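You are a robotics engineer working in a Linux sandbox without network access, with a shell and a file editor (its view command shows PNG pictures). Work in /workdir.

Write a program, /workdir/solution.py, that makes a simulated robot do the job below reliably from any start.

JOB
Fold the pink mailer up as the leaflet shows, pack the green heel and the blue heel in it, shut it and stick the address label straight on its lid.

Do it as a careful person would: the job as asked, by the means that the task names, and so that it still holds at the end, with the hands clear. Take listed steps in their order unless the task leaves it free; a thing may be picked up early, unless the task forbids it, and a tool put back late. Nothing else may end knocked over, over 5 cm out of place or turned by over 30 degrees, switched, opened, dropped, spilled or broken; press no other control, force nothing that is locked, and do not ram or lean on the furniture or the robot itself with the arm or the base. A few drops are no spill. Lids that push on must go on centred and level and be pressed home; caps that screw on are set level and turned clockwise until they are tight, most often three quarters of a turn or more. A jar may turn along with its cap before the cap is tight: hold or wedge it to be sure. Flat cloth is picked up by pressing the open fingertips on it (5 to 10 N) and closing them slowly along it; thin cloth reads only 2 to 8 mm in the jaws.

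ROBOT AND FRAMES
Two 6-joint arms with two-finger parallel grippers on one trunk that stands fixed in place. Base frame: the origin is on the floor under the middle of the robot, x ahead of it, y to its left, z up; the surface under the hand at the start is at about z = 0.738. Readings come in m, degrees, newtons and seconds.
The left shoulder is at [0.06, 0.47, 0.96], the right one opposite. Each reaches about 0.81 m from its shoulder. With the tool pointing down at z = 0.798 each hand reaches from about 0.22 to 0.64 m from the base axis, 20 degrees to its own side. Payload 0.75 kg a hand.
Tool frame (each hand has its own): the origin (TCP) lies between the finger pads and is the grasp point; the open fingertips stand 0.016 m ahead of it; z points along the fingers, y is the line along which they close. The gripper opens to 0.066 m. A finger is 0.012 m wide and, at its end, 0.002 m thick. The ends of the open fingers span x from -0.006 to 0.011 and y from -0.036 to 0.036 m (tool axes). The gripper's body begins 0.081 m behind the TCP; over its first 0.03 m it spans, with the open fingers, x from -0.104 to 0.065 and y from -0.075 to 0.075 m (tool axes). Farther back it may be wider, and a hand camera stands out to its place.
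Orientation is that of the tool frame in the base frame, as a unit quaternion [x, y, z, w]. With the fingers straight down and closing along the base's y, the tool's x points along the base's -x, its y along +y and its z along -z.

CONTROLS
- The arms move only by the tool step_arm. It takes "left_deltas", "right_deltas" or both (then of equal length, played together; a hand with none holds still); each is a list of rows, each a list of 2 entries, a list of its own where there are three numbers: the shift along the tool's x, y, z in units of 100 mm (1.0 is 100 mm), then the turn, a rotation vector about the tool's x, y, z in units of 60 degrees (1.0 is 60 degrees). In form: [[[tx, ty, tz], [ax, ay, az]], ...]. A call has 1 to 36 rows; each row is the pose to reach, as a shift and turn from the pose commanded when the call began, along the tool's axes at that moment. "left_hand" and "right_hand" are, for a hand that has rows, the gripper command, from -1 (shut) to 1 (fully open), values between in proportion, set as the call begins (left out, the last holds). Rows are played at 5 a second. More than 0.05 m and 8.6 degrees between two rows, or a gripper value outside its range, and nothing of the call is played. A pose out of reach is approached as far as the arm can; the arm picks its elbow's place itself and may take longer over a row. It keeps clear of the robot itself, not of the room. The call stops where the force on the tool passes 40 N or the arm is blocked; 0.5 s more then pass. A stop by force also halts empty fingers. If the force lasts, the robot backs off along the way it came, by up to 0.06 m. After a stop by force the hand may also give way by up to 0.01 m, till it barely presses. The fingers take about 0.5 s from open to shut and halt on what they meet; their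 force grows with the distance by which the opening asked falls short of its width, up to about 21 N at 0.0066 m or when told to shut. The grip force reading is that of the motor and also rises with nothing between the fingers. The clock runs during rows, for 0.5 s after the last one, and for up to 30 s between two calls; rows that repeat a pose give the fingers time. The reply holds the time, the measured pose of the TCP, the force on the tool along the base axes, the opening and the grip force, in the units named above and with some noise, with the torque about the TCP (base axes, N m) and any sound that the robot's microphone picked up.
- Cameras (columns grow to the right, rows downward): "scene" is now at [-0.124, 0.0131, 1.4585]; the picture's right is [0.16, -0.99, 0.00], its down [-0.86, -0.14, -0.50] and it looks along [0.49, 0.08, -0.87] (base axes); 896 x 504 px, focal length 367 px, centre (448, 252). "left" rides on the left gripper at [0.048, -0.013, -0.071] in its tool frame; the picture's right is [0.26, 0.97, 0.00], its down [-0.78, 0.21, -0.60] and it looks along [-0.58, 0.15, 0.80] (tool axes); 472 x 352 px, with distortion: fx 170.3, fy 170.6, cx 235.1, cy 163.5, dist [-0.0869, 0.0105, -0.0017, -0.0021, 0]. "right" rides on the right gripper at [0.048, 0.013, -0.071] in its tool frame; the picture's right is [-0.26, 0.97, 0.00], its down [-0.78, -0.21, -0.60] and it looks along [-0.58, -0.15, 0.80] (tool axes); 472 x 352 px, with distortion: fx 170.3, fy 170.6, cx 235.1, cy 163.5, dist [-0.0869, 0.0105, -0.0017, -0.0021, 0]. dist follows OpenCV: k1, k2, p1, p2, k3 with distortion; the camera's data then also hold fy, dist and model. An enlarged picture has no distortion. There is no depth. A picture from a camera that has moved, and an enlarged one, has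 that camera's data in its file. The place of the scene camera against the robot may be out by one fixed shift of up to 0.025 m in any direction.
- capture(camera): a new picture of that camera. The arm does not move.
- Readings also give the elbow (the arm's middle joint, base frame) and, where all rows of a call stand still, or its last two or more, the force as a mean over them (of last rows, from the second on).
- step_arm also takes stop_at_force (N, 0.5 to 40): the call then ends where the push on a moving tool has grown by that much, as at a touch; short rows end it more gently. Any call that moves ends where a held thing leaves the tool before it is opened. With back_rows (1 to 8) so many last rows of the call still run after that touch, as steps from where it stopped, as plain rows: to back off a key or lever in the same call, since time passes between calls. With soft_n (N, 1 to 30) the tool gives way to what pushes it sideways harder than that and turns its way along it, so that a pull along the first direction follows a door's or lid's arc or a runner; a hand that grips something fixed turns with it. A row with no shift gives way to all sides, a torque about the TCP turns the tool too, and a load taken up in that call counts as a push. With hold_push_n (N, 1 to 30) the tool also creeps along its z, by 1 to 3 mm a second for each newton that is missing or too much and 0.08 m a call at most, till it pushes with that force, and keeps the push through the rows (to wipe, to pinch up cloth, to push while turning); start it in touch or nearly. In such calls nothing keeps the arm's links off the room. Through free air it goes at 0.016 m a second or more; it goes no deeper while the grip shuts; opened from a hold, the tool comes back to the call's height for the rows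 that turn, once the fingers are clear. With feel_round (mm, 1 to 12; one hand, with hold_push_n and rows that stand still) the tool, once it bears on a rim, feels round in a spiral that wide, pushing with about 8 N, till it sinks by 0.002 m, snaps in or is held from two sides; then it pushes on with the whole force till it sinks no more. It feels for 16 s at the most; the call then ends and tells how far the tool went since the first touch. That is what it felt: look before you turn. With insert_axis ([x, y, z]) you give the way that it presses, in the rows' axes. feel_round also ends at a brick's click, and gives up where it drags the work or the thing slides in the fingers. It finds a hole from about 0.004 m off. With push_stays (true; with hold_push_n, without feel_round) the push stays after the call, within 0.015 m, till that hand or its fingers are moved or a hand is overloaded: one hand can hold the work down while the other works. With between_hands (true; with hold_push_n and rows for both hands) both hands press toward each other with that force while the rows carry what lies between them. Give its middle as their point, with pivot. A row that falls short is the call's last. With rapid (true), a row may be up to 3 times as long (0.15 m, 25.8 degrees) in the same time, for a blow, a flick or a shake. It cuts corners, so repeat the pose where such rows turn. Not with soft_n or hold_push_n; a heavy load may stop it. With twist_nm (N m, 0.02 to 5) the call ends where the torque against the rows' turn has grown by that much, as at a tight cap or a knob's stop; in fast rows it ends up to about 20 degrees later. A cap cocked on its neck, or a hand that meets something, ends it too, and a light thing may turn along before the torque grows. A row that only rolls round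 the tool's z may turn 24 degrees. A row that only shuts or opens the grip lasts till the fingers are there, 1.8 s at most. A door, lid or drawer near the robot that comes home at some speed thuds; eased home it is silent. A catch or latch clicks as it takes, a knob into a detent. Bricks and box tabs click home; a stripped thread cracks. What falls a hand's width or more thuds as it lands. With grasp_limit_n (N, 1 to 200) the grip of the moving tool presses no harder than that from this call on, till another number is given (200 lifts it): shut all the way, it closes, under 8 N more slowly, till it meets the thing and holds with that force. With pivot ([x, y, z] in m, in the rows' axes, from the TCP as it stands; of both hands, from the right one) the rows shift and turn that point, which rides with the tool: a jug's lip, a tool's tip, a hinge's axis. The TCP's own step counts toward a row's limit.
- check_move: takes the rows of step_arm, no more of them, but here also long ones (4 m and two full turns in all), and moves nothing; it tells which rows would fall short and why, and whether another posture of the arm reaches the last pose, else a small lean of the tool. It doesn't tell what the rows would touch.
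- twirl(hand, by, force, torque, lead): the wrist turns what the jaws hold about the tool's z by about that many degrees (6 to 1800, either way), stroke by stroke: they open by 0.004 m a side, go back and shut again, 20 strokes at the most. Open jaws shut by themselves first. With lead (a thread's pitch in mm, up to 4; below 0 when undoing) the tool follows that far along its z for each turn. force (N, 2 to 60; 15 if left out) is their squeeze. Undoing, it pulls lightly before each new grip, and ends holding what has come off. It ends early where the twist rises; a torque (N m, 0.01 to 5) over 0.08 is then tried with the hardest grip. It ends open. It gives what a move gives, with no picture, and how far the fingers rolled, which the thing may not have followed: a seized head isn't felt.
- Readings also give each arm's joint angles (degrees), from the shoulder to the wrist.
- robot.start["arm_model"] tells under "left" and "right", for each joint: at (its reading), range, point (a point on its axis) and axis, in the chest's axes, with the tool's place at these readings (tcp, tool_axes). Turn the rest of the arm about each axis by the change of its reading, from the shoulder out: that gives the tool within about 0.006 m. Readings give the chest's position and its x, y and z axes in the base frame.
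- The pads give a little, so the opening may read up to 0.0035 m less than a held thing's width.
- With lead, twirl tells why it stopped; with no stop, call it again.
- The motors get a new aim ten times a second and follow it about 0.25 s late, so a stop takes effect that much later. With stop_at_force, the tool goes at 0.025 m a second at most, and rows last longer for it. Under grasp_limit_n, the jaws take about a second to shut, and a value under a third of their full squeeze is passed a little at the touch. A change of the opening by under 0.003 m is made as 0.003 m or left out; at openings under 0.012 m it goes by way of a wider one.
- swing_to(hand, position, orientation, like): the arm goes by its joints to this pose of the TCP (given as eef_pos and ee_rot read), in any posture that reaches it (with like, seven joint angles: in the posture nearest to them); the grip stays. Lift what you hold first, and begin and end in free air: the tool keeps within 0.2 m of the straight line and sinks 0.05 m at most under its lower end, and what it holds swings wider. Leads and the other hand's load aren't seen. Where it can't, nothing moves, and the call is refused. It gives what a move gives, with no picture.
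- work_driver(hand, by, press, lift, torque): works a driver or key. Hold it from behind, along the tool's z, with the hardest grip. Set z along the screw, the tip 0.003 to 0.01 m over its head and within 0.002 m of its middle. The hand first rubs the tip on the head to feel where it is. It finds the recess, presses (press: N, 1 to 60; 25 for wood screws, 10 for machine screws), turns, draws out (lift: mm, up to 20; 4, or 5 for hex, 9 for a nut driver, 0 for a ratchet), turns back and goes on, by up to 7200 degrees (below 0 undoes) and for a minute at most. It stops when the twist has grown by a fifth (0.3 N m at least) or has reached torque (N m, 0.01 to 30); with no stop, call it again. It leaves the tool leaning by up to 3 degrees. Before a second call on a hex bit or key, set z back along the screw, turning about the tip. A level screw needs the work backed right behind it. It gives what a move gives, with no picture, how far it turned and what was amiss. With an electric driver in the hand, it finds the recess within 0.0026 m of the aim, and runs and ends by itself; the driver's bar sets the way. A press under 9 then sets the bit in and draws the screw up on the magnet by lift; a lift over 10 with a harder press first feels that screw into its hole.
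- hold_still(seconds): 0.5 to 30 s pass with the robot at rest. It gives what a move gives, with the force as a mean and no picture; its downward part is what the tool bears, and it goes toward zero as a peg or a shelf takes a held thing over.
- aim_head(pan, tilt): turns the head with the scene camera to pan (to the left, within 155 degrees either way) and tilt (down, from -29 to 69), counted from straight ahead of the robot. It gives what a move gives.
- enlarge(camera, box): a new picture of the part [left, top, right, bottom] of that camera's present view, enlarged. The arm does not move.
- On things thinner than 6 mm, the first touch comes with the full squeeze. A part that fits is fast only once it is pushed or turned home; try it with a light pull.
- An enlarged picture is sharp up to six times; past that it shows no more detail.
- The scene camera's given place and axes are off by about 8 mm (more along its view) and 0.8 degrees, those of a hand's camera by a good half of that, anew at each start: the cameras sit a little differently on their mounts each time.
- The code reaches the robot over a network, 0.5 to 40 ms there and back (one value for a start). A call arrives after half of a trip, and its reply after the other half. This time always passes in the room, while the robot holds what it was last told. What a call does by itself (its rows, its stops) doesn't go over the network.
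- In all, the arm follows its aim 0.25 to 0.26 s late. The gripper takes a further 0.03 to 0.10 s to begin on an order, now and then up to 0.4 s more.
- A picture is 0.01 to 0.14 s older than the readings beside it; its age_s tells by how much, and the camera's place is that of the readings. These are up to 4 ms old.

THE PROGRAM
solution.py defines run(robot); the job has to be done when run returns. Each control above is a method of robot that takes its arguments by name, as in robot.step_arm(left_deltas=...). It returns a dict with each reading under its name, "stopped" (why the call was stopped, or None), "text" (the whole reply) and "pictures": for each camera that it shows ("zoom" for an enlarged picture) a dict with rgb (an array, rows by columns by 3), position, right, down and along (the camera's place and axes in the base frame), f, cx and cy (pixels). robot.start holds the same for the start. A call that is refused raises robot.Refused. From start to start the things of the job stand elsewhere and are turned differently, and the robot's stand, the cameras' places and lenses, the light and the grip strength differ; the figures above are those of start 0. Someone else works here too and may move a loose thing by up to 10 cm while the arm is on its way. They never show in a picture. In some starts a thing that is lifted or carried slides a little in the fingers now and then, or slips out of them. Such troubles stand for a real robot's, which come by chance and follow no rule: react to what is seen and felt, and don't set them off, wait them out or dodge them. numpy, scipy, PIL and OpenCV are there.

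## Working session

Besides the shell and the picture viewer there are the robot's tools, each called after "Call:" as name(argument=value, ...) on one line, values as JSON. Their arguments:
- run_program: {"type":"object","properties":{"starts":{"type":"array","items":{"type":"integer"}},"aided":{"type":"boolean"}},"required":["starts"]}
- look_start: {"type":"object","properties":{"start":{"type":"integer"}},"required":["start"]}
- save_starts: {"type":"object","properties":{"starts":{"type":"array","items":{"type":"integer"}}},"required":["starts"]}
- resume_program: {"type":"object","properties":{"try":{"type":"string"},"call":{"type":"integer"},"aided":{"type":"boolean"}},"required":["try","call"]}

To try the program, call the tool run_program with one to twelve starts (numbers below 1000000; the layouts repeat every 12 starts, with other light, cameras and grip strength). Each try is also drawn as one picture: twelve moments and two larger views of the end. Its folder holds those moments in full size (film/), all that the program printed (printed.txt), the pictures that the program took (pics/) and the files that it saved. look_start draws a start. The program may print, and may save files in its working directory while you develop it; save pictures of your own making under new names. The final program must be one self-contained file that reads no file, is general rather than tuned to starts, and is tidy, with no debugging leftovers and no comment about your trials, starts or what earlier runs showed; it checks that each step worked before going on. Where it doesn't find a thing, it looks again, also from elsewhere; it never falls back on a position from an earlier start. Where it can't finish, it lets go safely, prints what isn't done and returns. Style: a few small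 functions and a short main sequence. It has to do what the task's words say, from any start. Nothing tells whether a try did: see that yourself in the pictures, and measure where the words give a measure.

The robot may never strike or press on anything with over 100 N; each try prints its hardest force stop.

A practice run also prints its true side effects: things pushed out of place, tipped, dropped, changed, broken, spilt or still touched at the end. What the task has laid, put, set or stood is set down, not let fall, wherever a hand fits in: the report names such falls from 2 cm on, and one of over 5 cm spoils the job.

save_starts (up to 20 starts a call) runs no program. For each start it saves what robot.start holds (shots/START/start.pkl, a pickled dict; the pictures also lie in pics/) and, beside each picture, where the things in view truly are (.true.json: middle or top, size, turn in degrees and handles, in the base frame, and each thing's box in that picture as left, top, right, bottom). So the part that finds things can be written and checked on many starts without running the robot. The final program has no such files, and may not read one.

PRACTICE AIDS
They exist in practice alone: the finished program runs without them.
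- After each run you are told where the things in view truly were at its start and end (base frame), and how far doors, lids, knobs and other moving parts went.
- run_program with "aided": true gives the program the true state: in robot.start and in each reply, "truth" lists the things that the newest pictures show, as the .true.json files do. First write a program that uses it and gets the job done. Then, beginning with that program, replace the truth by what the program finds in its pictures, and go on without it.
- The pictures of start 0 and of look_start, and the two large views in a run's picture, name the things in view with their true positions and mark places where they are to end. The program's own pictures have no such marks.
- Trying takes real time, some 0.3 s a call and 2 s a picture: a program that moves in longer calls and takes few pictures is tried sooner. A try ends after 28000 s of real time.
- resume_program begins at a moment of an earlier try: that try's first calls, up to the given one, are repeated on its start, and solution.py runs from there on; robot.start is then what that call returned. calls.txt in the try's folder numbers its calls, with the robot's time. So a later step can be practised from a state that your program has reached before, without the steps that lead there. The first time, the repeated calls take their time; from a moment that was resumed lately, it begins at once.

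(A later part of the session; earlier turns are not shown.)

```bash
cd /workdir/dev; cat p6_job.py p55_look.py
```

```text
# ---------------------------------------------------------------- folding

def station(rig, x, y):
    return flat_pose(x, y, -np.pi / 2, rig.box[2, 3])


def near(A, B, mm=8, degrees=4):
    return norm((A - B)[:2, 3]) < mm / 1000 and abs(yaw_of(inv(A) @ B)) < rad(degrees)


def lift_tuck(rig):
    hold(rig, rig.right, 26, 126, 39, 30)
    prise(rig, rig.left, vec(16, 220, 0), Y, 54, -Y, 45, 10)


def crack_walls(rig):
    """With the tuck flap as a handle, bends the back wall up, then tips the floor up against the front wall."""
    left, right = rig.arms
    if rig.angles.get(BACK, 0) < 35:
        hold(rig, right, 141, 36, 30, 24, 30)
        grip_tuck(rig)
        carry_tuck(rig, [(0, 5, 73), (0, 15, 66), (0, 30, 55), (0, 45, 42), (0, 62, 30), (0, 75, 20), (0, 90, 10), (0, 105, 0),
                         (0, 120, -10), (0, 134, -20), (0, 110, 5), (0, 90, 20), (0, 75, 30), (0, 64, 33)])
        leave(rig, right)
    else:
        T = tuck_pose(rig, 0, rig.angles[BACK], 15)
        come(rig, left, T @ pose((0, 0, -0.07)), OPEN)
        rig.go(left, T @ pose((0, 0, -0.07)), T)
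        pinch(rig, left)
    rig.box = station(rig, 0.356, 0.175)
    carry_tuck(rig, [(0, 60, 33)])
    look(rig, {BACK: 56})
    hold(rig, right, 60, -76, 28, 26, 24)
    carry_tuck(rig, [(10, 62, 30), (20, 62, 25), (35, 62, 15), (54, 62, 5), (35, 62, 15), (20, 62, 25)])
    lift_off(rig, right, 50)
    carry_tuck(rig, [(10, 62, 35), (0, 62, 45)])
    leave(rig, right)
    rig.grip(left, OPEN / 1000)
    rig.go(left, up(left.goal, 50))


def hold_side(rig, arm):
    hold(rig, arm, arm.side * 168, 0, 18, 30)


def raise_back(rig):
    hold_side(rig, rig.right)
    flatten_back(rig)


def turn_back_ear(rig, arm):
    hold_side(rig, rig.other(arm))
    if rig.angles[BACK] < 82:
        right_back(rig, arm)
    fold_back_ear(rig, arm)


def raise_front(rig):
    hold_side(rig, rig.right)
    flatten_front(rig)


def turn_front_ear(rig, arm):
    hold_side(rig, rig.other(arm))
    fold_front_ear(rig, arm)
    let_go(rig, arm)


def grip_tray(rig, arm):
    """The left hand takes the front wall, the right one the finished right wall."""
    T = hand(rig.box, (-40, -52, 33), (-16, -3), -Y) if arm is rig.left else hand(rig.box, (85, -15, 14), (0, 0), X)
    come(rig, arm, T, 36)
    rig.go(arm, up(T, 70))
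    rig.go(arm, T, step=0.015)
    pinch(rig, arm)


def shut_side(rig, arm):
    holder, place = rig.other(arm), station(rig, *((0.335, 0.115) if arm is rig.right else (0.395, 0.085)))
    grip_tray(rig, holder)
    if rig.angles.get(('outer', arm.side), 0) < 20:
        start_side(rig, arm, station(rig, 0.36, 0.19) if arm is rig.right else place)
    if rig.box is not place:
        carry_tray(rig, holder, up(rig.box, 12))
        set_down(rig, holder, place)
    if arm is rig.right:
        right_back(rig, arm)
    rig.go(arm, aside(rig, arm, arm.goal))
    look(rig, {('outer', arm.side): 35, BACK: 88})
    fold_side(rig, arm)
    seat_side(rig, arm)
    leave(rig, arm)


# ---------------------------------------------------------------- heels

PARKING = [(0.36, 0.5), (0.46, 0.5), (0.5, 0.41), (0.28, 0.51)]


def find_heel(rig, colour):
    return seek(rig, rig.left, f'the {colour} heel', partial(heels_in, colour=colour, table=rig.box[2, 3]))


def heel_grasp(arm, heel):
    """The handiest grasp, across the heel's width if the gripper then clears the robot, the leaflet and the wall."""
    def cost(T):
        rail, block = apply(T, np.array([(0, -0.08, -0.1), (0, 0.08, -0.1)])), apply(T, vec(-0.11, 0, -0.12))
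        x, y, _ = np.vstack([rail, block]).max(0)
        cramped = max(0, 0.2 - rail[:, 0].min()) + max(0, x - 0.58) + max(0, y - 0.6)
        return 200 * cramped + 3 * abs(T[:3, 1] @ heel[:3, 0]) + abs(arm.posture(T)[5] + 1)
    return min((hand(heel @ pose(M=rz(k * np.pi / 2)), (0, 0, 7), (0, -7), X) for k in range(4)), key=cost)


def take_heel(rig, colour):
    arm, heel = rig.left, find_heel(rig, colour)
    for _ in range(4):
        rig.travel(arm, up(heel_grasp(arm, heel), 110), OPEN / 1000)
        rig.go(arm, up(arm.goal, -65), rest=2)
        seen = heels_in(rig.from_hand(arm), colour, rig.box[2, 3])
        rig.mark(f'heel seen {[np.round((T - heel)[:2, 3] * 1000) for T in seen]}')
        if seen and near(seen[0], heel, 12, 360):
            break
        rig.travel(arm, rest_pose(arm))
        heel = find_heel(rig, colour)
    grasp = heel_grasp(arm, seen[0] if seen else heel)
    rig.travel(arm, up(grasp, 25))
    rig.settle(arm, 0.0015)
    rig.go(arm, grasp, step=0.008)
    pinch(rig, arm, 40)
    rig.go(arm, up(grasp, 30), step=0.01)


def put_heel(rig, T):
    """Lowers the heel until it rests on something, and lets it go."""
    arm = rig.left
    for height in (22, 13, 6, 0):
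        rig.go(arm, up(T, height), step=0.01 if height > 20 else 0.004)
        if rig.miss(arm)[2] > 0.004:
            break
    rig.mark('placed', arm)
    rig.grip(arm, arm.width + 0.009)
    rig.go(arm, up(T, 40), step=0.015)


def parked(rig, colour):
    x, y, _ = find_heel(rig, colour)[:3, 3]
    return y > 0.47 or (y > 0.38 and x > 0.48)


def park_heel(rig, colour):
    other = [T for name in COLOURS if name != colour for T in heels_in(rig.scene(TABLE), name, rig.box[2, 3])]
    spot = next(p for p in PARKING if all(norm(T[:2, 3] - p) > 0.085 for T in other))
    take_heel(rig, colour)
    T = heel_grasp(rig.left, flat_pose(*spot, 0, rig.box[2, 3]))
    rig.travel(rig.left, up(T, 40))
    put_heel(rig, T)
    rig.travel(rig.left, rest_pose(rig.left))


def pack_heel(rig, colour, x):
    arm = rig.left
    take_heel(rig, colour)
    T = hand(rig.box, (x, -5, 10), (0, -7), X)
    over = pose(-0.008 * rig.box[:3, 1]) @ up(T, 80)
    outside = pose(aside(rig, arm, over)[:3, 3] - 0.06 * Z, rz(rad(25)) @ over[:3, :3])
    rig.travel(arm, up(outside, -45))
    rig.go(arm, outside, over, up(T, 40))
    put_heel(rig, T)
    rig.go(arm, over, outside)
    rig.travel(arm, rest_pose(arm))


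def packed(rig, colour):
    view = rig.scene(region(rig.box, (-100, 100), (-60, 60), (0, 60)))
    points = view.on_level(np.argwhere(coloured(view, colour))[:, ::-1], rig.box[2, 3] + 0.022)
    inside = (abs(apply(inv(rig.box), points)[:, :2]) < (0.079, 0.052)).all(1).sum()
    return inside * (norm((view.camera - rig.box)[:3, 3]) * 1000 / view.f) ** 2 > 400


# ---------------------------------------------------------------- the label

def corner(label, bend, back=0):
    """The pinch on the label's near right corner, bent up by so many degrees."""
    M = axes(vec(-1, 1, 0), -Z)
    return label @ pose((vec(0, -11.7, 0) - back * M[:, 2]) / 1000, rx(rad(-bend))) @ pose((0.03, -0.01, 0), M)


def label_place(rig):
    return rig.box @ pose((0.012, 0, 0.0625), rx(rad(2)))


def peel_label(rig):
    def find(view):
        return (T for T in labels_in(view, rig.box[2, 3] + 0.0755) if not near(T, rig.box, 120, 360))
    arm = rig.right
    rig.travel(arm, rest_pose(arm))
    label = seek(rig, arm, 'the label', find)
    rig.travel(arm, up(corner(label, 30, 32), 100), 0.028)
    rig.go(arm, up(corner(label, 30, 32), 30))
    seen = next(find(rig.scene(TABLE)), label)
    rig.mark(f'label seen {seen is not label and np.round((seen - label)[:2, 3] * 1000)}')
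    if not near(seen, label):
        raise Failed('the label has been moved')
    rig.go(arm, up(corner(label, 30, 26), -2))
    rig.settle(arm, 0.001)
    rig.go(arm, up(corner(label, 30), -2), step=0.006)
    rig.settle(arm, 0.001)
    rig.go(arm, corner(label, 30), grip=0, rest=3)
    for x, z in ((-2, 8), (-5, 18), (-5, 70)):
        rig.go(arm, corner(label @ pose((x / 1000, 0, z / 1000)), 30), step=0.005)
        rig.mark('peel', arm)
        if rig.miss(arm)[2] < -0.012:
            rig.go(arm, corner(label, 30), corner(label, 30, 32), grip=0.024, step=0.004)
            raise Failed('the label does not peel')
    if any(near(T, label) for T in find(rig.scene(TABLE))):
        raise Failed('the label is still on the feeder')


def dab(rig, arm, x, y, width):
    T = hand(label_place(rig), (x, y, 3), (35 * arm.side, 0), Y)
    arm.push = np.zeros(3)
    rig.go(arm, up(arm.goal, 12), step=0.012)
    rig.go(arm, up(T, 14), up(T, 6), grip=width / 1000, step=0.012, rest=0)
    arm.push = -8 * Z
    rig.go(arm, T, step=0.003, rest=3)
    rig.mark('dab', arm)


def lid_picture(rig):
    return rig.scene(region(label_place(rig), (-90, 80), (-55, 55), (0, 10)))


def labelled(rig):
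    return any(near(T, label_place(rig), 25, 8) for T in labels_in(lid_picture(rig), label_place(rig)[2, 3]))


def stick_label(rig):
    left, right = rig.arms
    peel_label(rig)

    def held(place, tilt, height=0):
        return corner(up(place, height) @ pose((0, 0.035, 0), rx(rad(-tilt))) @ pose((0, -0.035, 0)), 34 - tilt)
    place = up(label_place(rig), 2)
    rig.go(right, held(place, 34, 60), held(place, 34, 20))
    rig.go(right, *[held(place, tilt) for tilt in (34, 18, 4)], step=0.005)
    rig.settle(right)
    seen = held_label(lid_picture(rig), place)
    rig.mark(f'laid {seen is not place and off3(inv(place) @ seen)}', right)
    if not near(seen, place, 6, 2.5):
        rig.go(right, place @ inv(seen) @ right.goal, step=0.004)
    come(rig, left, hand(place, (0, 0, 0), (-35, 0), Y), 24)
    rig.go(left, hand(place, (-30, 12, 40), (-35, 0), Y))
    for x, y, width in ((-8, 12, 24), (-28, 0, 46), (-28, 0, 0), (0, 12, 24)):
        dab(rig, left, x, y, width)
    rig.go(right, right.goal @ pose((0, -0.004, 0)), grip=0.008, rest=3)
    rig.go(right, right.goal @ pose((0, 0, -0.035)), step=0.003)
    leave(rig, right)
    for width, x in product((8, 48), (-28, -8, 12, 32)):
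        dab(rig, left, x, 0, width)


# ---------------------------------------------------------------- the job

def tried(rig, step):
    """Runs a step, and tells whether it went through."""
    try:
        step(rig)
    except (Failed, rig.robot.Refused) as trouble:
        print(f'Trouble: {trouble}')
        rig.halt()
        return False
    return True


def hands_off(rig):
    for arm in 2 * rig.arms:
        tried(rig, partial(leave, arm=arm))


def attempt(rig, what, step, expected={}, spare=18, done=None, tries=3):
    """Repeats a step till it is seen to be done: by default, till the expected creases lack less than spare degrees."""
    while not (done() if done else all(rig.angles.get(name, 0) > angle - spare for name, angle in expected.items())):
        if not tries:
            raise Failed(f'could not {what}')
        tries -= 1
        tried(rig, step)
        hands_off(rig)
        look(rig, expected)


def bring(rig, x, y, step, mm, degrees):
    place = station(rig, x, y)
    attempt(rig, 'place the mailer', partial(step, target=place), done=lambda: near(rig.box, place, mm, degrees), tries=10)


def prepare(rig):
    if not any(tried(rig, partial(survey, pan=pan, tilt=tilt)) for pan, tilt in ((10, 55), (18, 58), (2, 52))):
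        raise Failed('could not find the blank')
    for colour in COLOURS:
        attempt(rig, f'move the {colour} heel aside', partial(park_heel, colour=colour), done=partial(parked, rig, colour), tries=5)
    look(rig)
    bring(rig, 0.245, 0.13, place_blank, 8, 4)


def fold_tray(rig):
    attempt(rig, 'lift the tuck flap', lift_tuck, {TUCK: 17}, 7, tries=6)
    attempt(rig, 'crease the walls', crack_walls, {FRONT: 18, BACK: 55}, 8)
    bring(rig, 0.366, 0.168, partial(drag, spot=(0, -20, 3.5)), 7, 15)
    attempt(rig, 'raise the back wall', raise_back, {BACK: 87, ('back ear', -1): -12, ('back ear', 1): -12}, 14)
    for arm in rig.arms:
        attempt(rig, f'turn the {arm.name} back ear in', partial(turn_back_ear, arm=arm), {('back ear', arm.side): 80, BACK: 70})
    attempt(rig, 'raise the front wall', raise_front, {FRONT: 82, ('front ear', -1): -8, ('front ear', 1): -8}, 12)
    for arm in rig.arms[::-1]:
        attempt(rig, f'turn the {arm.name} front ear in', partial(turn_front_ear, arm=arm), {('front ear', arm.side): 90}, 25)
    for arm in rig.arms[::-1]:
        attempt(rig, f'lock the {arm.name} side', partial(shut_side, arm=arm), {(kind, arm.side): 90 for kind in ('outer', 'top', 'inner')})
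        rig.angles.update({(kind, arm.side): 90 for kind in list(SIDE_PANELS)[:5] if rig.angles.get(('inner', arm.side), 0) > 70})


def pack(rig):
    for colour, x in zip(COLOURS, (28, -28)):
        attempt(rig, f'pack the {colour} heel', partial(pack_heel, colour=colour, x=x), done=partial(packed, rig, colour), tries=5)


def shut(rig):
    attempt(rig, "tuck the lid's wings in", tuck_wings, {LID: 48, ('wing', -1): 85, ('wing', 1): 85})
    attempt(rig, 'shut the lid', shut_lid, {LID: 91, TUCK: 89}, 8, tries=5)


def add_label(rig):
    bring(rig, 0.405, 0.085, partial(drag, spot=(0, 0, 62.5)), 15, 25)
    attempt(rig, 'stick the label on', stick_label, done=partial(labelled, rig))


JOB = [('laying the blank ready', prepare), ('folding the mailer', fold_tray), ('packing the heels', pack),
       ('shutting the mailer', shut), ('labelling it', add_label)]


def run(robot):
    rig = Rig(robot)
    for k, (_, part) in enumerate(JOB):
        if not tried(rig, part):
            print('Not done: ' + ', '.join(what for what, _ in JOB[k:]))
            return


# ---------------------------------------------------------------- looking

def region(frame, xs, ys, zs):
    return apply(frame, np.array([(x, y, z) for x in xs for y in ys for z in zs]) / 1000)


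TABLE = region(np.eye(4), (200, 620), (-300, 620), (738, 820))
BENCH = np.array([(0.24, -0.12, 0.74), (0.3, 0.42, 0.74), (0.52, 0.22, 0.94)])


def viewpoints(arm, box, rng):
    """Varied poses, each in easy reach from the last, from which the hand's camera sees the blank."""
    for _ in range(5000):
        z = rz(rng.uniform(-np.pi, np.pi)) @ ry(rad(rng.uniform(0, 55))) @ -Z
        M = axes(z, Y) @ rz(rng.uniform(-2.5, 2.5))
        p = apply(box, vec(0, 0.05, 0) + rng.uniform(-0.06, 0.06, 3) * (1, 1, 0)) - M @ vec(-0.3, 0, 0.95) * rng.uniform(0.11, 0.2)
        body = p - 0.13 * z
        if p[2] - box[2, 3] > (0.1 if body[1] > 0.08 else 0.15) and 0.28 < min(p[0], body[0]) and max(p[0], body[0]) < 0.47:
            postures = map(arm.posture, line(arm.goal, pose(p, M))[::-1])
            if all(slack(q) > 8 and q[4] > 0.3 and abs(q[3]) < 1.6 for q in postures):
                yield pose(p, M)


def sight_blank(rig, arm, rng):
    """Measures the blank from nine places with a hand's camera."""
    sights, guess = [], rig.box
    for _, T in zip(range(24), viewpoints(arm, rig.box, rng)):
        rig.go(arm, T, rest=2)
        view = rig.from_hand(arm)
        for shift in sorted(product((0, -30, 30), repeat=2), key=norm):
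            seen, share = fit_flat(view, inv(view.camera) @ shifted(guess, (*shift, 0)))
            if share > 0.9:
                sights.append((arm, arm.q, view.mount, seen))
                guess = flat_pose(*(view.camera @ seen)[:2, 3], yaw_of(guess), guess[2, 3])
                break
        rig.mark(f'sight {share:.2f} {shift}')
        if len(sights) == 9:
            break
    rig.go(arm, up(arm.goal, 40))
    rig.travel(arm, rest_pose(arm))
    if len(sights) < 6:
        raise Failed(f'the {arm.name} camera does not find the blank')
    return sights


def find_blank(rig, z):
    """The flat blank's pose in the scene camera's frame."""
    rig.box = search(Likeness(rig.scene(TABLE)), z, {})
    view = rig.scene(region(rig.box, (-220, 220), (-120, 280), (0,)))
    seen, share = fit_flat(view, inv(view.camera) @ rig.box)
    rig.mark(f'blank {share:.2f}')
    if share < 0.5:
        raise Failed('the blank is not in sight')
    return seen


def survey(rig, pan, tilt):
    """Calibrates both arms and the scene camera against the flat blank."""
    for arm in rig.arms:
        rig.swing(arm, arm.posture(rest_pose(arm)))
    rig.robot.aim_head(pan=pan, tilt=tilt)
    rig.eye = View(rig.robot.capture(camera='scene')['pictures']['scene'])
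    before, rng = find_blank(rig, TABLE[0, 2]), np.random.default_rng(pan)
    box = calibrate(rig, [sight for arm in rig.arms for sight in sight_blank(rig, arm, rng)], rig.box)
    after = find_blank(rig, TABLE[0, 2])
    rig.box, rig.eye.camera = box, box @ inv(after)
    rig.backdrop = rig.scene(BENCH)
    rig.mark(f'z {box[2, 3]:.4f} moved {norm((after - before)[:3, 3]):.4f}')
    if norm((after - before)[:2, 3]) > 0.002:
        raise Failed('the blank has been moved')


def look(rig, expected={}):
    """Brings the mailer's place and creases up to date; expected are the angles that a step should have left."""
    found = rig.track(Likeness(rig.scene(BENCH), rig.backdrop), rig.box, rig.angles, expected)
    if found[2] < 0.7:
        likeness = Likeness(rig.scene(TABLE))
        elsewhere = search(likeness, rig.box[2, 3], rig.angles | expected)
        other = rig.track(likeness, elsewhere, rig.angles, expected)
        if likeness(*other[:2]) > likeness(*found[:2]) + 0.15 * likeness.area:
            found = other
    rig.box, rig.angles, _ = found


def seek(rig, arm, what, find):
    """Looks for a thing with the scene camera, then from several places with a hand's camera."""
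    for x, y in ((0, 0), (300, 400), (420, 300), (330, 150)):
        if x:
            rig.travel(arm, hand(np.eye(4), (x, -arm.side * y, 1030), (0, 0), Y), OPEN / 1000)
        for view in (rig.scene(TABLE), rig.from_hand(arm)) if x else (rig.scene(TABLE),):
            for T in find(view):
                return T
    raise Failed(f'{what} is not in sight')
```

```bash
cd /workdir/dev; cat p2_rig.py p25_box.py
```

```text
# How far each joint rests off its command: fixed sag, sag per load, friction, friction per load.
SERVO = rad([[0, 0.2, 0, 0, 0, 0], [0, 0.14, 0.12, 0.2, 0.2, 0], [0.17, 0.7, 0.4, 0.2, 0.25, 0.2], [0, 0.047, 0.04, 0, 0, 0]])
GIVE = rad([0.3, 0.14, 0.13, 1.15, 0.45, 0])


class Arm:
    """One arm: how its readings relate to the truth, and how it trails its command."""
    adrift = False

    def __init__(self, name):
        self.name, self.side = name, SIDE[name]
        self.error = np.zeros(18)
        self.servo = SERVO.copy()
        self.offset, self.push = np.zeros(3), np.zeros(3)
        self.command = self.goal = self.aim = self.q = self.width = None
        self.way = np.zeros(6)

    def base(self, error):
        return pose(shoulder(self.side)) @ small(error[6:12]) @ pose(-shoulder(self.side))

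    def tool(self, q, error):
        return self.base(error) @ fk(self.side, q + error[:6])

    def tip(self, q=None):
        """The true pose of the point midway between the fingertips."""
        return self.tool(self.q if q is None else q, self.error) @ TIP

    def posture(self, tip):
        """Joint angles for a tip pose, with the wrist the way round that leaves the most room."""
        T = inv(self.base(self.error)) @ tip @ inv(TIP)
        both = [ik(self.side, T, vec(0, 0, 0, 0, k * 9, 0)) - self.error[:6] for k in (1, -1)]
        return min(both, key=lambda q: abs(q[3]) + 0.3 * abs(q[5]) + 9 * (slack(np.r_[q[:2], 1, q[3:]]) < 12))

    def follow(self, tip, near):
        """The joints close to near that put the tip in place; its direction gives way at a limit or a straight wrist."""
        q, base = near.copy(), self.base(self.error)
        target = inv(base) @ tip
        for _ in range(12):
            T, points, dirs = links(self.side, q + self.error[:6])
            T = T @ TIP
            over = np.clip(q, LIMITS[:, 0] + 0.07, LIMITS[:, 1] - 0.07) - q
            J = np.vstack([np.cross(dirs, T[:3, 3] - points).T * 200, dirs.T, np.eye(6) * 0.08, np.diag(over != 0) * 3])
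            e = np.r_[(target[:3, 3] - T[:3, 3]) * 200, rotvec(target[:3, :3] @ T[:3, :3].T), (near - q) * 0.08, over * 3]
            step = np.linalg.lstsq(J, e, rcond=None)[0]
            q += step * min(1, 0.3 / (abs(step).max() + 1e-9))
            if abs(step).max() < 2e-4:
                break
        return q

    def order(self, q, way):
        """The pose to command so that the joints come to q, moving in the directions way."""
        return fk(self.side, q - (self.servo * self.loads(q, way)).sum(0) + GIVE * (self.push @ jacobian(self.side, q)))

    def loads(self, q, way):
        torque = weight(self.side, q)
        return np.array([np.ones(6), torque, -way, -way * abs(torque)])

    def rows(self, commands):
        moves = [inv(self.command) @ T for T in commands]
        self.command = commands[-1]
        return [[(D[:3, 3] * 10).tolist(), (rotvec(D[:3, :3]) * 3 / np.pi).tolist()] for D in moves]


class Rig:
    """The robot, moved by true fingertip poses."""

    def __init__(self, robot):
        self.robot = robot
        self.left, self.right = Arm('left'), Arm('right')
        self.arms = (self.left, self.right)
        self.sizes = {name: picture['rgb'].shape[1::-1] for name, picture in robot.start.get('pictures', {}).items()}
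        self.clicks, self.angles, self.eye, self.backdrop, self.box = 0, {}, None, None, None
        self.note(robot.start)

    def note(self, reply):
        self.reply = reply
        self.clicks += reply['text'].count('click')
        for arm in self.arms:
            if arm.name + '_eef_pos' in reply:
                read = np.delete(rad(reply[arm.name + '_joint angles']), 2)
                M = Rotation.from_quat(reply[arm.name + '_ee_rot']).as_matrix()
                arm.q = ik(arm.side, pose(reply[arm.name + '_eef_pos'], M), read)
                arm.width, arm.squeeze = reply[arm.name + '_width'], reply[arm.name + '_grip_force']
                arm.force = vec(*reply[arm.name + '_ft_force'])
        return reply

    def swing(self, arm, q):
        arm.command, arm.aim, arm.goal = arm.order(q, np.zeros(6)), q, arm.tip(q)
        arm.offset, arm.adrift = np.zeros(3), False
        self.note(self.robot.swing_to(
            hand=arm.name, position=arm.command[:3, 3].tolist(), like=np.insert(deg(q), 2, 0).tolist(),
            orientation=Rotation.from_matrix(arm.command[:3, :3]).as_quat().tolist()))

    def send(self, plans, grips=None, force=200):
        """Plays joint paths, {arm: (joints, ways)}, of equal length."""
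        orders = {arm: [arm.command] for arm in plans}
        for row in zip(*([arm.order(*step) for step in zip(*plan)] for arm, plan in plans.items())):
            n = max(steps(done[-1], T, 0.045, 8) for done, T in zip(orders.values(), row))
            for done, T in zip(orders.values(), row):
                done += [blend(done[-1], T, (i + 1) / n) for i in range(n)]
        for i in range(1, len(done), 36):
            call = {arm.name + '_deltas': arm.rows(done[i:i + 36]) for arm, done in orders.items()}
            call.update({arm.name + '_hand': float(np.clip(w / 0.033 - 1, -1, 1)) for arm, w in (grips or {}).items()})
            reply = self.note(self.robot.step_arm(**call, **({'grasp_limit_n': force} if grips else {})))
            self.trace(plans, reply)
            if reply['stopped'] or 'out of reach' in reply['text']:
                for arm in self.arms:
                    arm.command, arm.adrift = fk(arm.side, arm.q), True
                if 'left the tool' in reply['text'] and all(norm(self.miss(arm)) < 0.03 for arm in plans):
                    return self.send({arm: ([arm.aim] * 2, [arm.way] * 2) for arm in self.arms})
                self.halt()
                raise Failed(reply['stopped'] or 'a pose was out of reach')

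    def halt(self):
        """Gives up the moves that were under way."""
        for arm in self.arms:
            arm.command, arm.aim, arm.goal, arm.adrift = fk(arm.side, arm.q), arm.q, arm.tip(), True
            arm.push, arm.offset = np.zeros(3), np.zeros(3)

    def trace(self, plans, reply):
        pass

    def play(self, paths, grips=None, rest=1, spare=12):
        """Runs the tips along paths, {arm: poses}; a hand may be turned off its pose by spare degrees."""
        routes = {}
        for arm, path in paths.items():
            routes[arm] = [arm.aim]
            for T in path:
                q = arm.follow(pose(arm.offset) @ T, routes[arm][-1])
                if slack(q) < -2 or norm(rotvec(arm.tip(q)[:3, :3].T @ T[:3, :3])) > rad(spare):
                    raise Failed(f'the {arm.name} hand cannot reach {T[:3, 3].round(3)} {deg(q).round()}')
                routes[arm].append(q)
            arm.goal = path[-1]
        self.run({arm: route[1:] for arm, route in routes.items()}, grips, rest)

    def run(self, routes, grips=None, rest=1):
        count, plans = max(map(len, routes.values())) + rest, {}
        for arm, route in routes.items():
            joints, ways = route + route[-1:] * (count - len(route)), []
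            for q in joints:
                arm.way, arm.aim = np.clip(arm.way + (q - arm.aim) / rad(0.05), -1, 1), q
                ways.append(arm.way)
            plans[arm] = (joints, ways)
        self.send(plans, grips)

    def travel(self, arm, T, grip=None):
        """A free move, even in the joints."""
        arm.offset = np.zeros(3)
        if arm.adrift:
            self.swing(arm, arm.aim)
        q = arm.follow(T, arm.posture(T))
        n = int(max(steps(arm.goal, T, 0.028), deg(abs(q - arm.aim).max()) / 6) * 1.2) + 1
        arm.goal = T
        self.run({arm: list(np.linspace(arm.aim, q, n + 1)[1:])}, None if grip is None else {arm: grip})

    def go(self, arm, *poses, step=0.03, grip=None, rest=1, spare=12):
        path = [arm.goal]
        for T in poses:
            path += line(path[-1], T, step)
        self.play({arm: path[1:]}, None if grip is None else {arm: grip}, rest, spare)

    def grip(self, arm, width, rows=4, force=200):
        self.send({arm: ([arm.aim] * rows, [arm.way] * rows)}, {arm: width}, force)

    def other(self, arm):
        return self.left if arm is self.right else self.right

    def fingertip(self, arm, finger=0):
        return apply(inv(self.box) @ arm.tip(), vec(0, finger * arm.width / 2, 0)) * 1000

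    def miss(self, arm):
        return arm.tip()[:3, 3] - arm.goal[:3, 3]

    def settle(self, arm, within=0.0008):
        """Takes out what friction has left of the way, in free air."""
        for _ in range(4):
            if norm(self.miss(arm)) < within:
                break
            arm.offset = arm.offset - 0.8 * self.miss(arm)
            self.play({arm: [arm.goal]})

    def picture(self, camera, box):
        self.reply = self.robot.enlarge(camera=camera, box=[int(b) for b in box])
        return View(self.reply['pictures']['zoom'])

    def scene(self, points):
        """An enlarged scene picture that takes in these points."""
        pixels = np.clip(self.eye.project(points), 0, self.sizes['scene'])
        view = self.picture('scene', (*pixels.min(0), *pixels.max(0)))
        view.camera = self.eye.camera
        return view

    def from_hand(self, arm):
        view = self.picture(arm.name, (0, 0, *self.sizes[arm.name]))
        view.mount = inv(fk(arm.side, arm.q)) @ view.camera
        view.camera = arm.tool(arm.q, arm.error) @ small(arm.error[12:]) @ view.mount
        return view


# ---------------------------------------------------------------- the mailer
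# Its frame is in mm: the origin is on the table under the floor's middle, x to the right, y toward the lid.

X, Y, Z = np.eye(3)
# Each panel: the panel it hangs on, a point of its crease, the way it sticks out, its outline on the right half.
MIDDLE_PANELS = {
    'floor': (None, (0, 0), Y, [(88.3, -54), (88.3, 54)]),
    'front': ('floor', (0, -54), -Y, [(85, -54), (85, -114), (13, -114)]),
    'back': ('floor', (0, 54), Y, [(85, 54), (85, 115.3)]),
    'lid': ('back', (0, 115.3), Y, [(77, 115.3), (77, 220)]),
    'tuck': ('lid', (0, 220), Y, [(72.2, 220), (72.2, 252), (70.5, 260.4), (65.8, 267.6), (58.6, 272.3), (50.2, 274)])}
SIDE_PANELS = {
    'front ear': ('front', (85, 0), [(85, -112.5), (109, -110.5), (134, -96.3), (134, -60.5), (130, -56.7), (85, -56.7)]),
    'back ear': ('back', (85, 0), [(85, 56.7), (130, 56.7), (134, 60.5), (134, 96.3), (109, 110.5), (85, 112.5)]),
    'outer': ('floor', (88.3, 0), [(88.3, -55.3), (149.2, -55.3), (149.2, 55.3), (88.3, 55.3)]),
    'top': ('outer', (149.2, 0), [(149.2, -51.5), (156, -51.2), (156, 51.2), (149.2, 51.5)]),
    'inner': ('top', (156, 0), [(156, -51.2), (214, -48), (214, 48), (156, 51.2)]),
    'wing': ('lid', (77, 0), [(77, 117), (87, 119), (95, 123), (105, 131), (115, 142.5), (128.3, 162), (128.3, 194.5), (77, 213)])}


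def panel_table():
    """Every panel, named as (kind, side), with its parent, crease, outward way and corners."""
    table = {}
    for kind, (parent, crease, out, half) in MIDDLE_PANELS.items():
        corners = half + [(-x, y) for x, y in half[::-1]]
        table[kind, 0] = (parent and (parent, 0), vec(*crease, 1.5), out, np.array([(*p, 1.5) for p in corners]))
    for side in (-1, 1):
        for kind, (parent, crease, corners) in SIDE_PANELS.items():
            table[kind, side] = ((parent, side * (parent in SIDE_PANELS)), vec(side * crease[0], 0, 1.5), side * X,
                                 np.array([(side * x, y, 1.5) for x, y in corners]))
    return table


PANELS = panel_table()
FRONT, BACK, LID, TUCK = (('front', 0), ('back', 0), ('lid', 0), ('tuck', 0))


def folded(angles):
    """Where each panel of the flat blank goes when its creases stand at these angles."""
    places = {None: np.eye(4)}
    for name, (parent, crease, out, _) in PANELS.items():
        M = turn(np.cross(out, Z) * rad(angles.get(name, 0)))
        places[name] = places[parent] @ pose(crease - M @ crease, M)
    return places
```

```bash
cd /workdir; sed -n 95,142p runs/095_start36/log.txt | cut -c1-230
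```

```text
  lifted | l (-40,-52,32) m(0,0,-1) F(3,4,-3) w1.9 g32.9 | F75 B67 lbe82 lo3 | off -2.9 3.9 -0.1 t13
  under | r (176,-3,-17) m(0,3,0) F(8,-5,1) w65.9 g0.0 | F75 B67 lbe82 lo3 rbe80 | off -4.1 4.3 0.2 t13
  down | l (-40,-51,33) m(0,1,0) F(-7,0,25) w1.9 g33.2 | r (176,-5,36) m(0,2,0) F(7,-4,0) w65.9 g0.0 | F87 B67 lbe82 rbe80 ro12 rt6 ri6 | off -1.2 5.7 0.5
  side up | l (-40,-51,33) m(0,1,0) F(-4,0,18) w1.9 g33.2 | r (41,-4,130) m(1,3,3) F(12,-6,0) w65.9 g0.1 | F87 lbe82 rt12 ri10 | off -0.9 5.8 0.3
   ~ box moved 76.0 -24.9 -0.2 call 374 l(36,-77,29)
 look s27 1s cover 0.94 moved -1.0 4.5 0.0 err -0.3 0.8 -0.1 B88/83 ro41
  side up | r (89,-14,113) m(-1,1,1) F(6,-4,-1) w0.0 g22.3 | F87 B80 lbe82 rt4 ri3 | off -0.1 -0.6 0.4
  roll | r (91,-15,65) m(3,0,-2) F(8,-5,4) w48.1 g0.0 | F87 B80 lbe82 rt49 ri11 | off -0.1 -0.6 0.4
  roll | r (83,-13,50) m(-2,2,5) F(7,-3,5) w48.5 g0.5 | F87 B80 lbe82 rt62 ri51 | off -0.5 -0.6 0.4
  roll | r (78,-14,24) m(-1,1,1) F(7,-4,3) w48.5 g0.0 | F87 B81 lbe82 rt77 ri68 | off -0.5 -0.2 0.4
  roll | r (82,-15,15) m(-2,0,0) F(10,-5,2) w48.5 g0.6 | F87 B81 lbe82 rt76 ri81 | off -0.5 -0.0 0.5
  squeezed | r (84,-15,14) m(-1,0,-1) F(12,-5,1) w8.6 g32.8 | F86 B82 lbe82 rt68 ri112 | off -0.8 0.2 0.8
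  rocked | r (83,-13,15) m(0,2,0) F(18,-6,6) w9.9 g32.8 | F87 B82 lbe82 rt69 ri111 | off -1.0 0.9 1.2
  rocked | r (84,-14,11) m(1,1,-4) F(18,-6,2) w9.5 g32.5 | F87 B82 lbe82 rt70 ri110 | off -0.3 1.2 1.4 t1
  rocked | r (85,-16,10) m(1,-1,-5) F(16,-5,1) w9.2 g33.3 | F87 B82 lbe82 rt72 ri109 | off 0.7 1.2 0.8 t2
   ~ box moved -1.0 2.9 2.1 call 403 r(85,-14,10)
  rocked | r (85,-14,10) m(1,1,-5) F(17,-6,2) w9.2 g32.8 | F87 B82 lbe82 rt72 ri108 | off 0.3 1.2 1.3 t1
  seat | r (83,-32,65) m(1,-2,1) F(-3,1,17) w0.0 g24.6 | F86 B82 lbe82 rbe85 ro52 rt41 ri76 | off 0.9 -1.1 -0.1
 look s28 1s cover 0.98 moved 0.0 0.0 -0.8 err -0.9 1.2 -0.6 rbe91/80 ro56/52 rt5/40 ri96/65
   ~ box moved 0.6 5.1 -0.7 call 422 l(-40,-53,31)
  pinch | l (-40,-53,31) m(0,-1,-2) F(0,1,3) w1.9 g33.3 | F86 B81 lbe82 rt40 ri65 | off 1.4 4.2 0.1
   ~ box moved 0.4 -4.2 0.2 call 424 l(-39,-56,28)
   ~ box moved -3.2 -4.1 0.5 call 425 l(-43,-55,23)
 look s29 0s cover 0.94 moved -2.0 2.5 -0.2 err -1.1 1.8 -0.4 B88/83 ro54 rt5/40
  side up | r (89,-14,114) m(-1,1,1) F(6,-4,0) w0.0 g24.9 | B83 lbe82 rbe80 ro50 rt40 ri65 | off 1.1 -1.6 0.1
  roll | r (88,-15,72) m(0,0,5) F(9,-5,10) w47.7 g0.1 | B82 lbe82 rbe94 ro56 rt54 ri63 | off 1.2 -1.6 0.1
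  roll | r (77,-14,71) m(-7,1,26) F(16,-10,22) w47.7 g0.4 | lbe82 rbe118 ro64 rt74 ri40 | off 1.3 -1.5 0.1
   ! stopped in row 5 (right hand): the force on the tool passed its limit at 40 N (the readings are from after the stop); the commanded pose is now the me
Trouble: stopped in row 5 (right hand): the force on the tool passed its limit at 40 N (the readings are from after the stop); the commanded pose is now the measured one
 look s30 1s cover 0.98 moved -1.0 0.5 0.0 err -1.2 1.3 -0.4 rbe91/84 ro56/52 rt-2/43 ri96/54
   ~ box moved 0.2 5.0 -0.3 call 448 l(-40,-53,32)
  pinch | l (-40,-53,32) m(0,-1,-1) F(1,0,4) w1.9 g32.5 | F86 B81 lbe82 rt43 ri54 | off 1.4 3.6 0.0
   ~ box moved 4.0 -1.3 -0.1 call 450 l(-37,-54,30)
   ~ box moved -2.8 -3.2 0.3 call 451 l(-43,-54,24)
 look s31 0s cover 0.94 moved -2.0 3.5 0.0 err -0.3 1.8 -0.1 B86 ro56 rt-2/43
  side up | r (89,-14,113) m(-1,1,1) F(6,-4,0) w0.0 g25.6 | F87 B83 lbe82 rbe84 ro51 rt43 ri54 | off 0.2 -1.6 0.3
  roll | r (88,-15,72) m(-1,0,6) F(10,-6,12) w48.3 g0.2 | F87 B83 lbe82 rbe100 ro60 rt70 ri44 | off 0.2 -1.6 0.3
  roll | r (76,-14,68) m(-9,1,24) F(14,-9,22) w48.3 g0.1 | F87 lbe82 rfe106 rbe107 ro70 rt119 ri-22 | off 0.2 -1.1 0.4
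  roll | r (63,-14,66) m(-16,1,43) F(15,-11,31) w48.3 g0.1 | F87 lbe82 rfe151 rbe144 ro82 rt133 ri-49 | off 0.2 -1.1 0.4
  roll | r (63,-14,62) m(-21,1,47) F(8,-8,27) w48.3 g0.0 | F87 B84 lbe82 rfe140 rbe139 ro80 rt100 | off 0.2 -1.1 0.4
  squeezed | r (72,-12,62) m(-13,3,47) F(17,-9,30) w0.0 g24.6 | lbe82 rfe158 rbe159 rt96 ri-4 | off -1.1 -0.8 0.7
   ! stopped in row 2 (right hand): the force on the tool passed its limit at 41 N (the readings are from after the stop); the commanded pose is now the me
Trouble: stopped in row 2 (right hand): the force on the tool passed its limit at 41 N (the readings are from after the stop); the commanded pose is now the measured one
 look s32 1s cover 0.98 moved -6.0 -0.5 -0.5 err -1.2 -0.3 -0.9 ro56 rt-5/70 ri82/2
FAILED could not lock the right side
  failed s33 | l (-192,-59,155) m(1,1,5) F(3,5,-1) w17.8 g0.1 | r (206,-10,159) m(0,0,9) F(-7,4,0) w0.0 g0.0 | ro52 rt70 ri2 | off 1.2 0.3 0.9
```

```bash
cd /workdir; cat dev/d_dev.py | sed -n 1,233p | cut -c1-200 | head -120
```

```text
# ---------------------------------------------------------------- DEV
import pickle, base64, zlib, time
np.set_printoptions(precision=1, suppress=True, linewidth=200)
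_print = print


def print(*a):
    with open('log.txt', 'a') as f:
        _print(*a, file=f)


def ints(v): return '(' + ','.join(str(int(round(x))) for x in v) + ')'


NAMES = ['front wall', 'back wall', 'lid', 'tuck flap'] + [s + ' ' + n for s in ('left', 'right') for n in ('front ear', 'back ear', 'outer wall', 'wall top', 'inner wall', 'lid wing')]
SHORT = ['F', 'B', 'L', 'T'] + [s + n for s in 'lr' for n in ('fe', 'be', 'o', 't', 'i', 'w')]
KEYS = [('front', 0), ('back', 0), ('lid', 0), ('tuck', 0)] + [(k, s) for s in (-1, 1) for k in ('front ear', 'back ear', 'outer', 'top', 'inner', 'wing')]
PIV = {'': (0, 0), ' front wall': (0, -54), ' back wall': (0, 54), ' right outer wall': (88.3, 0), ' left outer wall': (-88.3, 0)}
CEN = {' front wall': (0, -84), ' lid': (0, 167.6), ' right outer wall': (118.75, 0), ' left outer wall': (-118.75, 0), ' right inner wall': (185, 0), ' left inner wall': (-185, 0), ' back wall': (0, 


def things(reply): return {t['name']: t for t in reply.get('truth') or []}


def true_box(reply):
    tr = things(reply)
    if 'pink mailer' not in tr:
        if 'pink mailer lid' in tr and tr['pink mailer lid']['now'] > 85 and 'pink mailer front wall' in tr:
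            w = tr['pink mailer front wall']
            return flat_pose(*w['pivot'][:2], rad(tr['pink mailer lid'].get('yaw', -90)), w['pivot'][2]) @ pose((0, .054, 0)) if 0 else None
        return None
    m = tr['pink mailer']
    pairs = [(v, tr['pink mailer' + k].get('pivot', m['centre'])[:2]) for k, v in PIV.items() if 'pink mailer' + k in tr]
    pairs += [(v, tr['pink mailer' + k]['centre'][:2]) for k, v in CEN.items() if 'pink mailer' + k in tr and abs(tr['pink mailer' + k]['centre'][2] - m['centre'][2]) < .0015 and abs(tr['pink mailer' 
    A, B = np.array(pairs, float).transpose(1, 0, 2)
    x = least_squares(lambda x: np.r_[(A @ rz(x[2])[:2, :2].T + x[:2] - B * 1000).ravel(), deg(x[2]) - m['yaw']], vec(*m['centre'][:2], rad(m['yaw']) / 1000) * 1000).x
    return flat_pose(x[0] / 1000, x[1] / 1000, x[2], m['centre'][2] - 0.0015)


def true_angles(reply):
    tr = {k.replace('pink mailer ', ''): t for k, t in things(reply).items()}
    ang = {k: tr[n]['now'] for n, k in zip(NAMES, KEYS) if n in tr}
    if 'lid' not in tr and 'right lid wing' in tr and 'pink mailer' in tr and tr['right lid wing']['now'] > 30:
        w = tr['right lid wing']; c = apply(inv(true_box(reply)), vec(*w['centre'])) * 1000
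        ang[LID] = deg(np.arctan2(55 - c[1], c[2] - 62.8) - np.arctan2(23.2 * np.sin(rad(w['now'])), 53))
    return ang


def off3(E): return f"{E[0, 3] * 1000:.1f} {E[1, 3] * 1000:.1f} {deg(yaw_of(E)):.1f}"


class DevRig(Rig):
    log = []
    stage, gauge, quiet, seen_q, n = 0, None, (), [], 0
    expected, looks = {}, 0
    trust = 'eyes'          # or 'truth'

    @property
    def fake(self): return type(self.robot._r).__name__ == 'Fake'

    def trace(self, plans, reply):
        DevRig.clock = reply.get("clock", 0)
        self.log.append(({a.name: (a.q.copy(), a.aim.copy(), a.way.copy(), a.command.copy(), a.offset.copy(), a.force.copy()) for a in plans}))
        for l in reply['text'].split('\n'):
            if l and not l.startswith(('left_', 'right_', 'chest', 'head', 'clock', 'right joints', 'left joints', 'stops so')):
                print('   !', l[:150])
        b = self.true()
        if b is not None:
            last = getattr(DevRig, 'last', b)
            if not near(b, last, 4, 2): print(f'   ~ box moved {off3(inv(last) @ b)} call {self.robot.count}', *[a.name[0] + ints(self.fingertip(a)) for a in plans])
            DevRig.last = b

    def true(self):
        b = true_box(self.reply)
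        if b is None or self.gauge is None: return None
        b = self.gauge @ b
        b[2, 3] = self.table
        return b

    def say(self, tag, *arms):
        s = tag
        B = np.eye(4) if self.box is None else inv(self.box)
        for a in arms:
            s += f' | {a.name[0]} {ints(apply(B, a.tip()[:3, 3]) * 1000)} m{ints(B[:3, :3] @ self.miss(a) * 1000)} F{ints(B[:3, :3] @ a.force)} w{a.width * 1000:.1f} g{getattr(a, "squeeze", 0)}'
        ang = true_angles(self.reply)
        s += ' | ' + ' '.join(f"{n}{ang[k]:.0f}" for n, k in zip(SHORT, KEYS) if k in ang and abs(ang[k]) > 1.6 and (n in "LT" or abs(ang[k] - 90) > 2.6))
        if self.true() is not None:
            tilt = things(self.reply)['pink mailer']['tilt']
            s += f" | off {off3(B @ self.true())}" + (f" t{tilt}" if tilt else '')
        print(s)

    def run(self, routes, grips=None, rest=1):
        for a, r in routes.items(): DevRig.seen_q += [(a.name[0], *deg(q)) for q in r]
        if self.fake: self.robot._r.check(routes, grips)
        super().run(routes, grips, rest)

    def joints_report(self, tag):
        for n in 'lr':
            Q = np.array([q[1:] for q in DevRig.seen_q if q[0] == n])
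            if len(Q): print('#', tag, n, 'q3>%.0f |q4|<%.0f q5 %.0f..%.0f q6 %.0f..%.0f q2<%.0f' % (Q[:, 2].min(), abs(Q[:, 3]).max(), Q[:, 4].min(), Q[:, 4].max(), Q[:, 5].min(), Q[:, 5].max(), Q[:,
        DevRig.seen_q = []

    def mark(self, tag, *arms):
        if not tag.startswith(self.quiet): self.say('  ' + tag, *arms)

    def keep(self, tag, view, **more):
        DevRig.n += 1
        cv2.imwrite(f's{DevRig.n:03d}_{tag.replace(" ", "_")}.png', view.rgb[..., ::-1].astype(np.uint8))
        pickle.dump(dict(camera=view.camera, f=view.f, centre=view.centre, truth=self.reply.get('truth'), gauge=self.gauge, true=self.true(), stage=self.stage, **more),
                    open(f's{DevRig.n:03d}_{tag.replace(" ", "_")}.pkl', 'wb'))

    def scene(self, points):
        view = super().scene(points)
        if not self.fake: self.keep(f'st{self.stage}', view, box=self.box, angles=dict(self.angles), expected=self.expected)
        return view

    def from_hand(self, arm):
        view = super().from_hand(arm)
```

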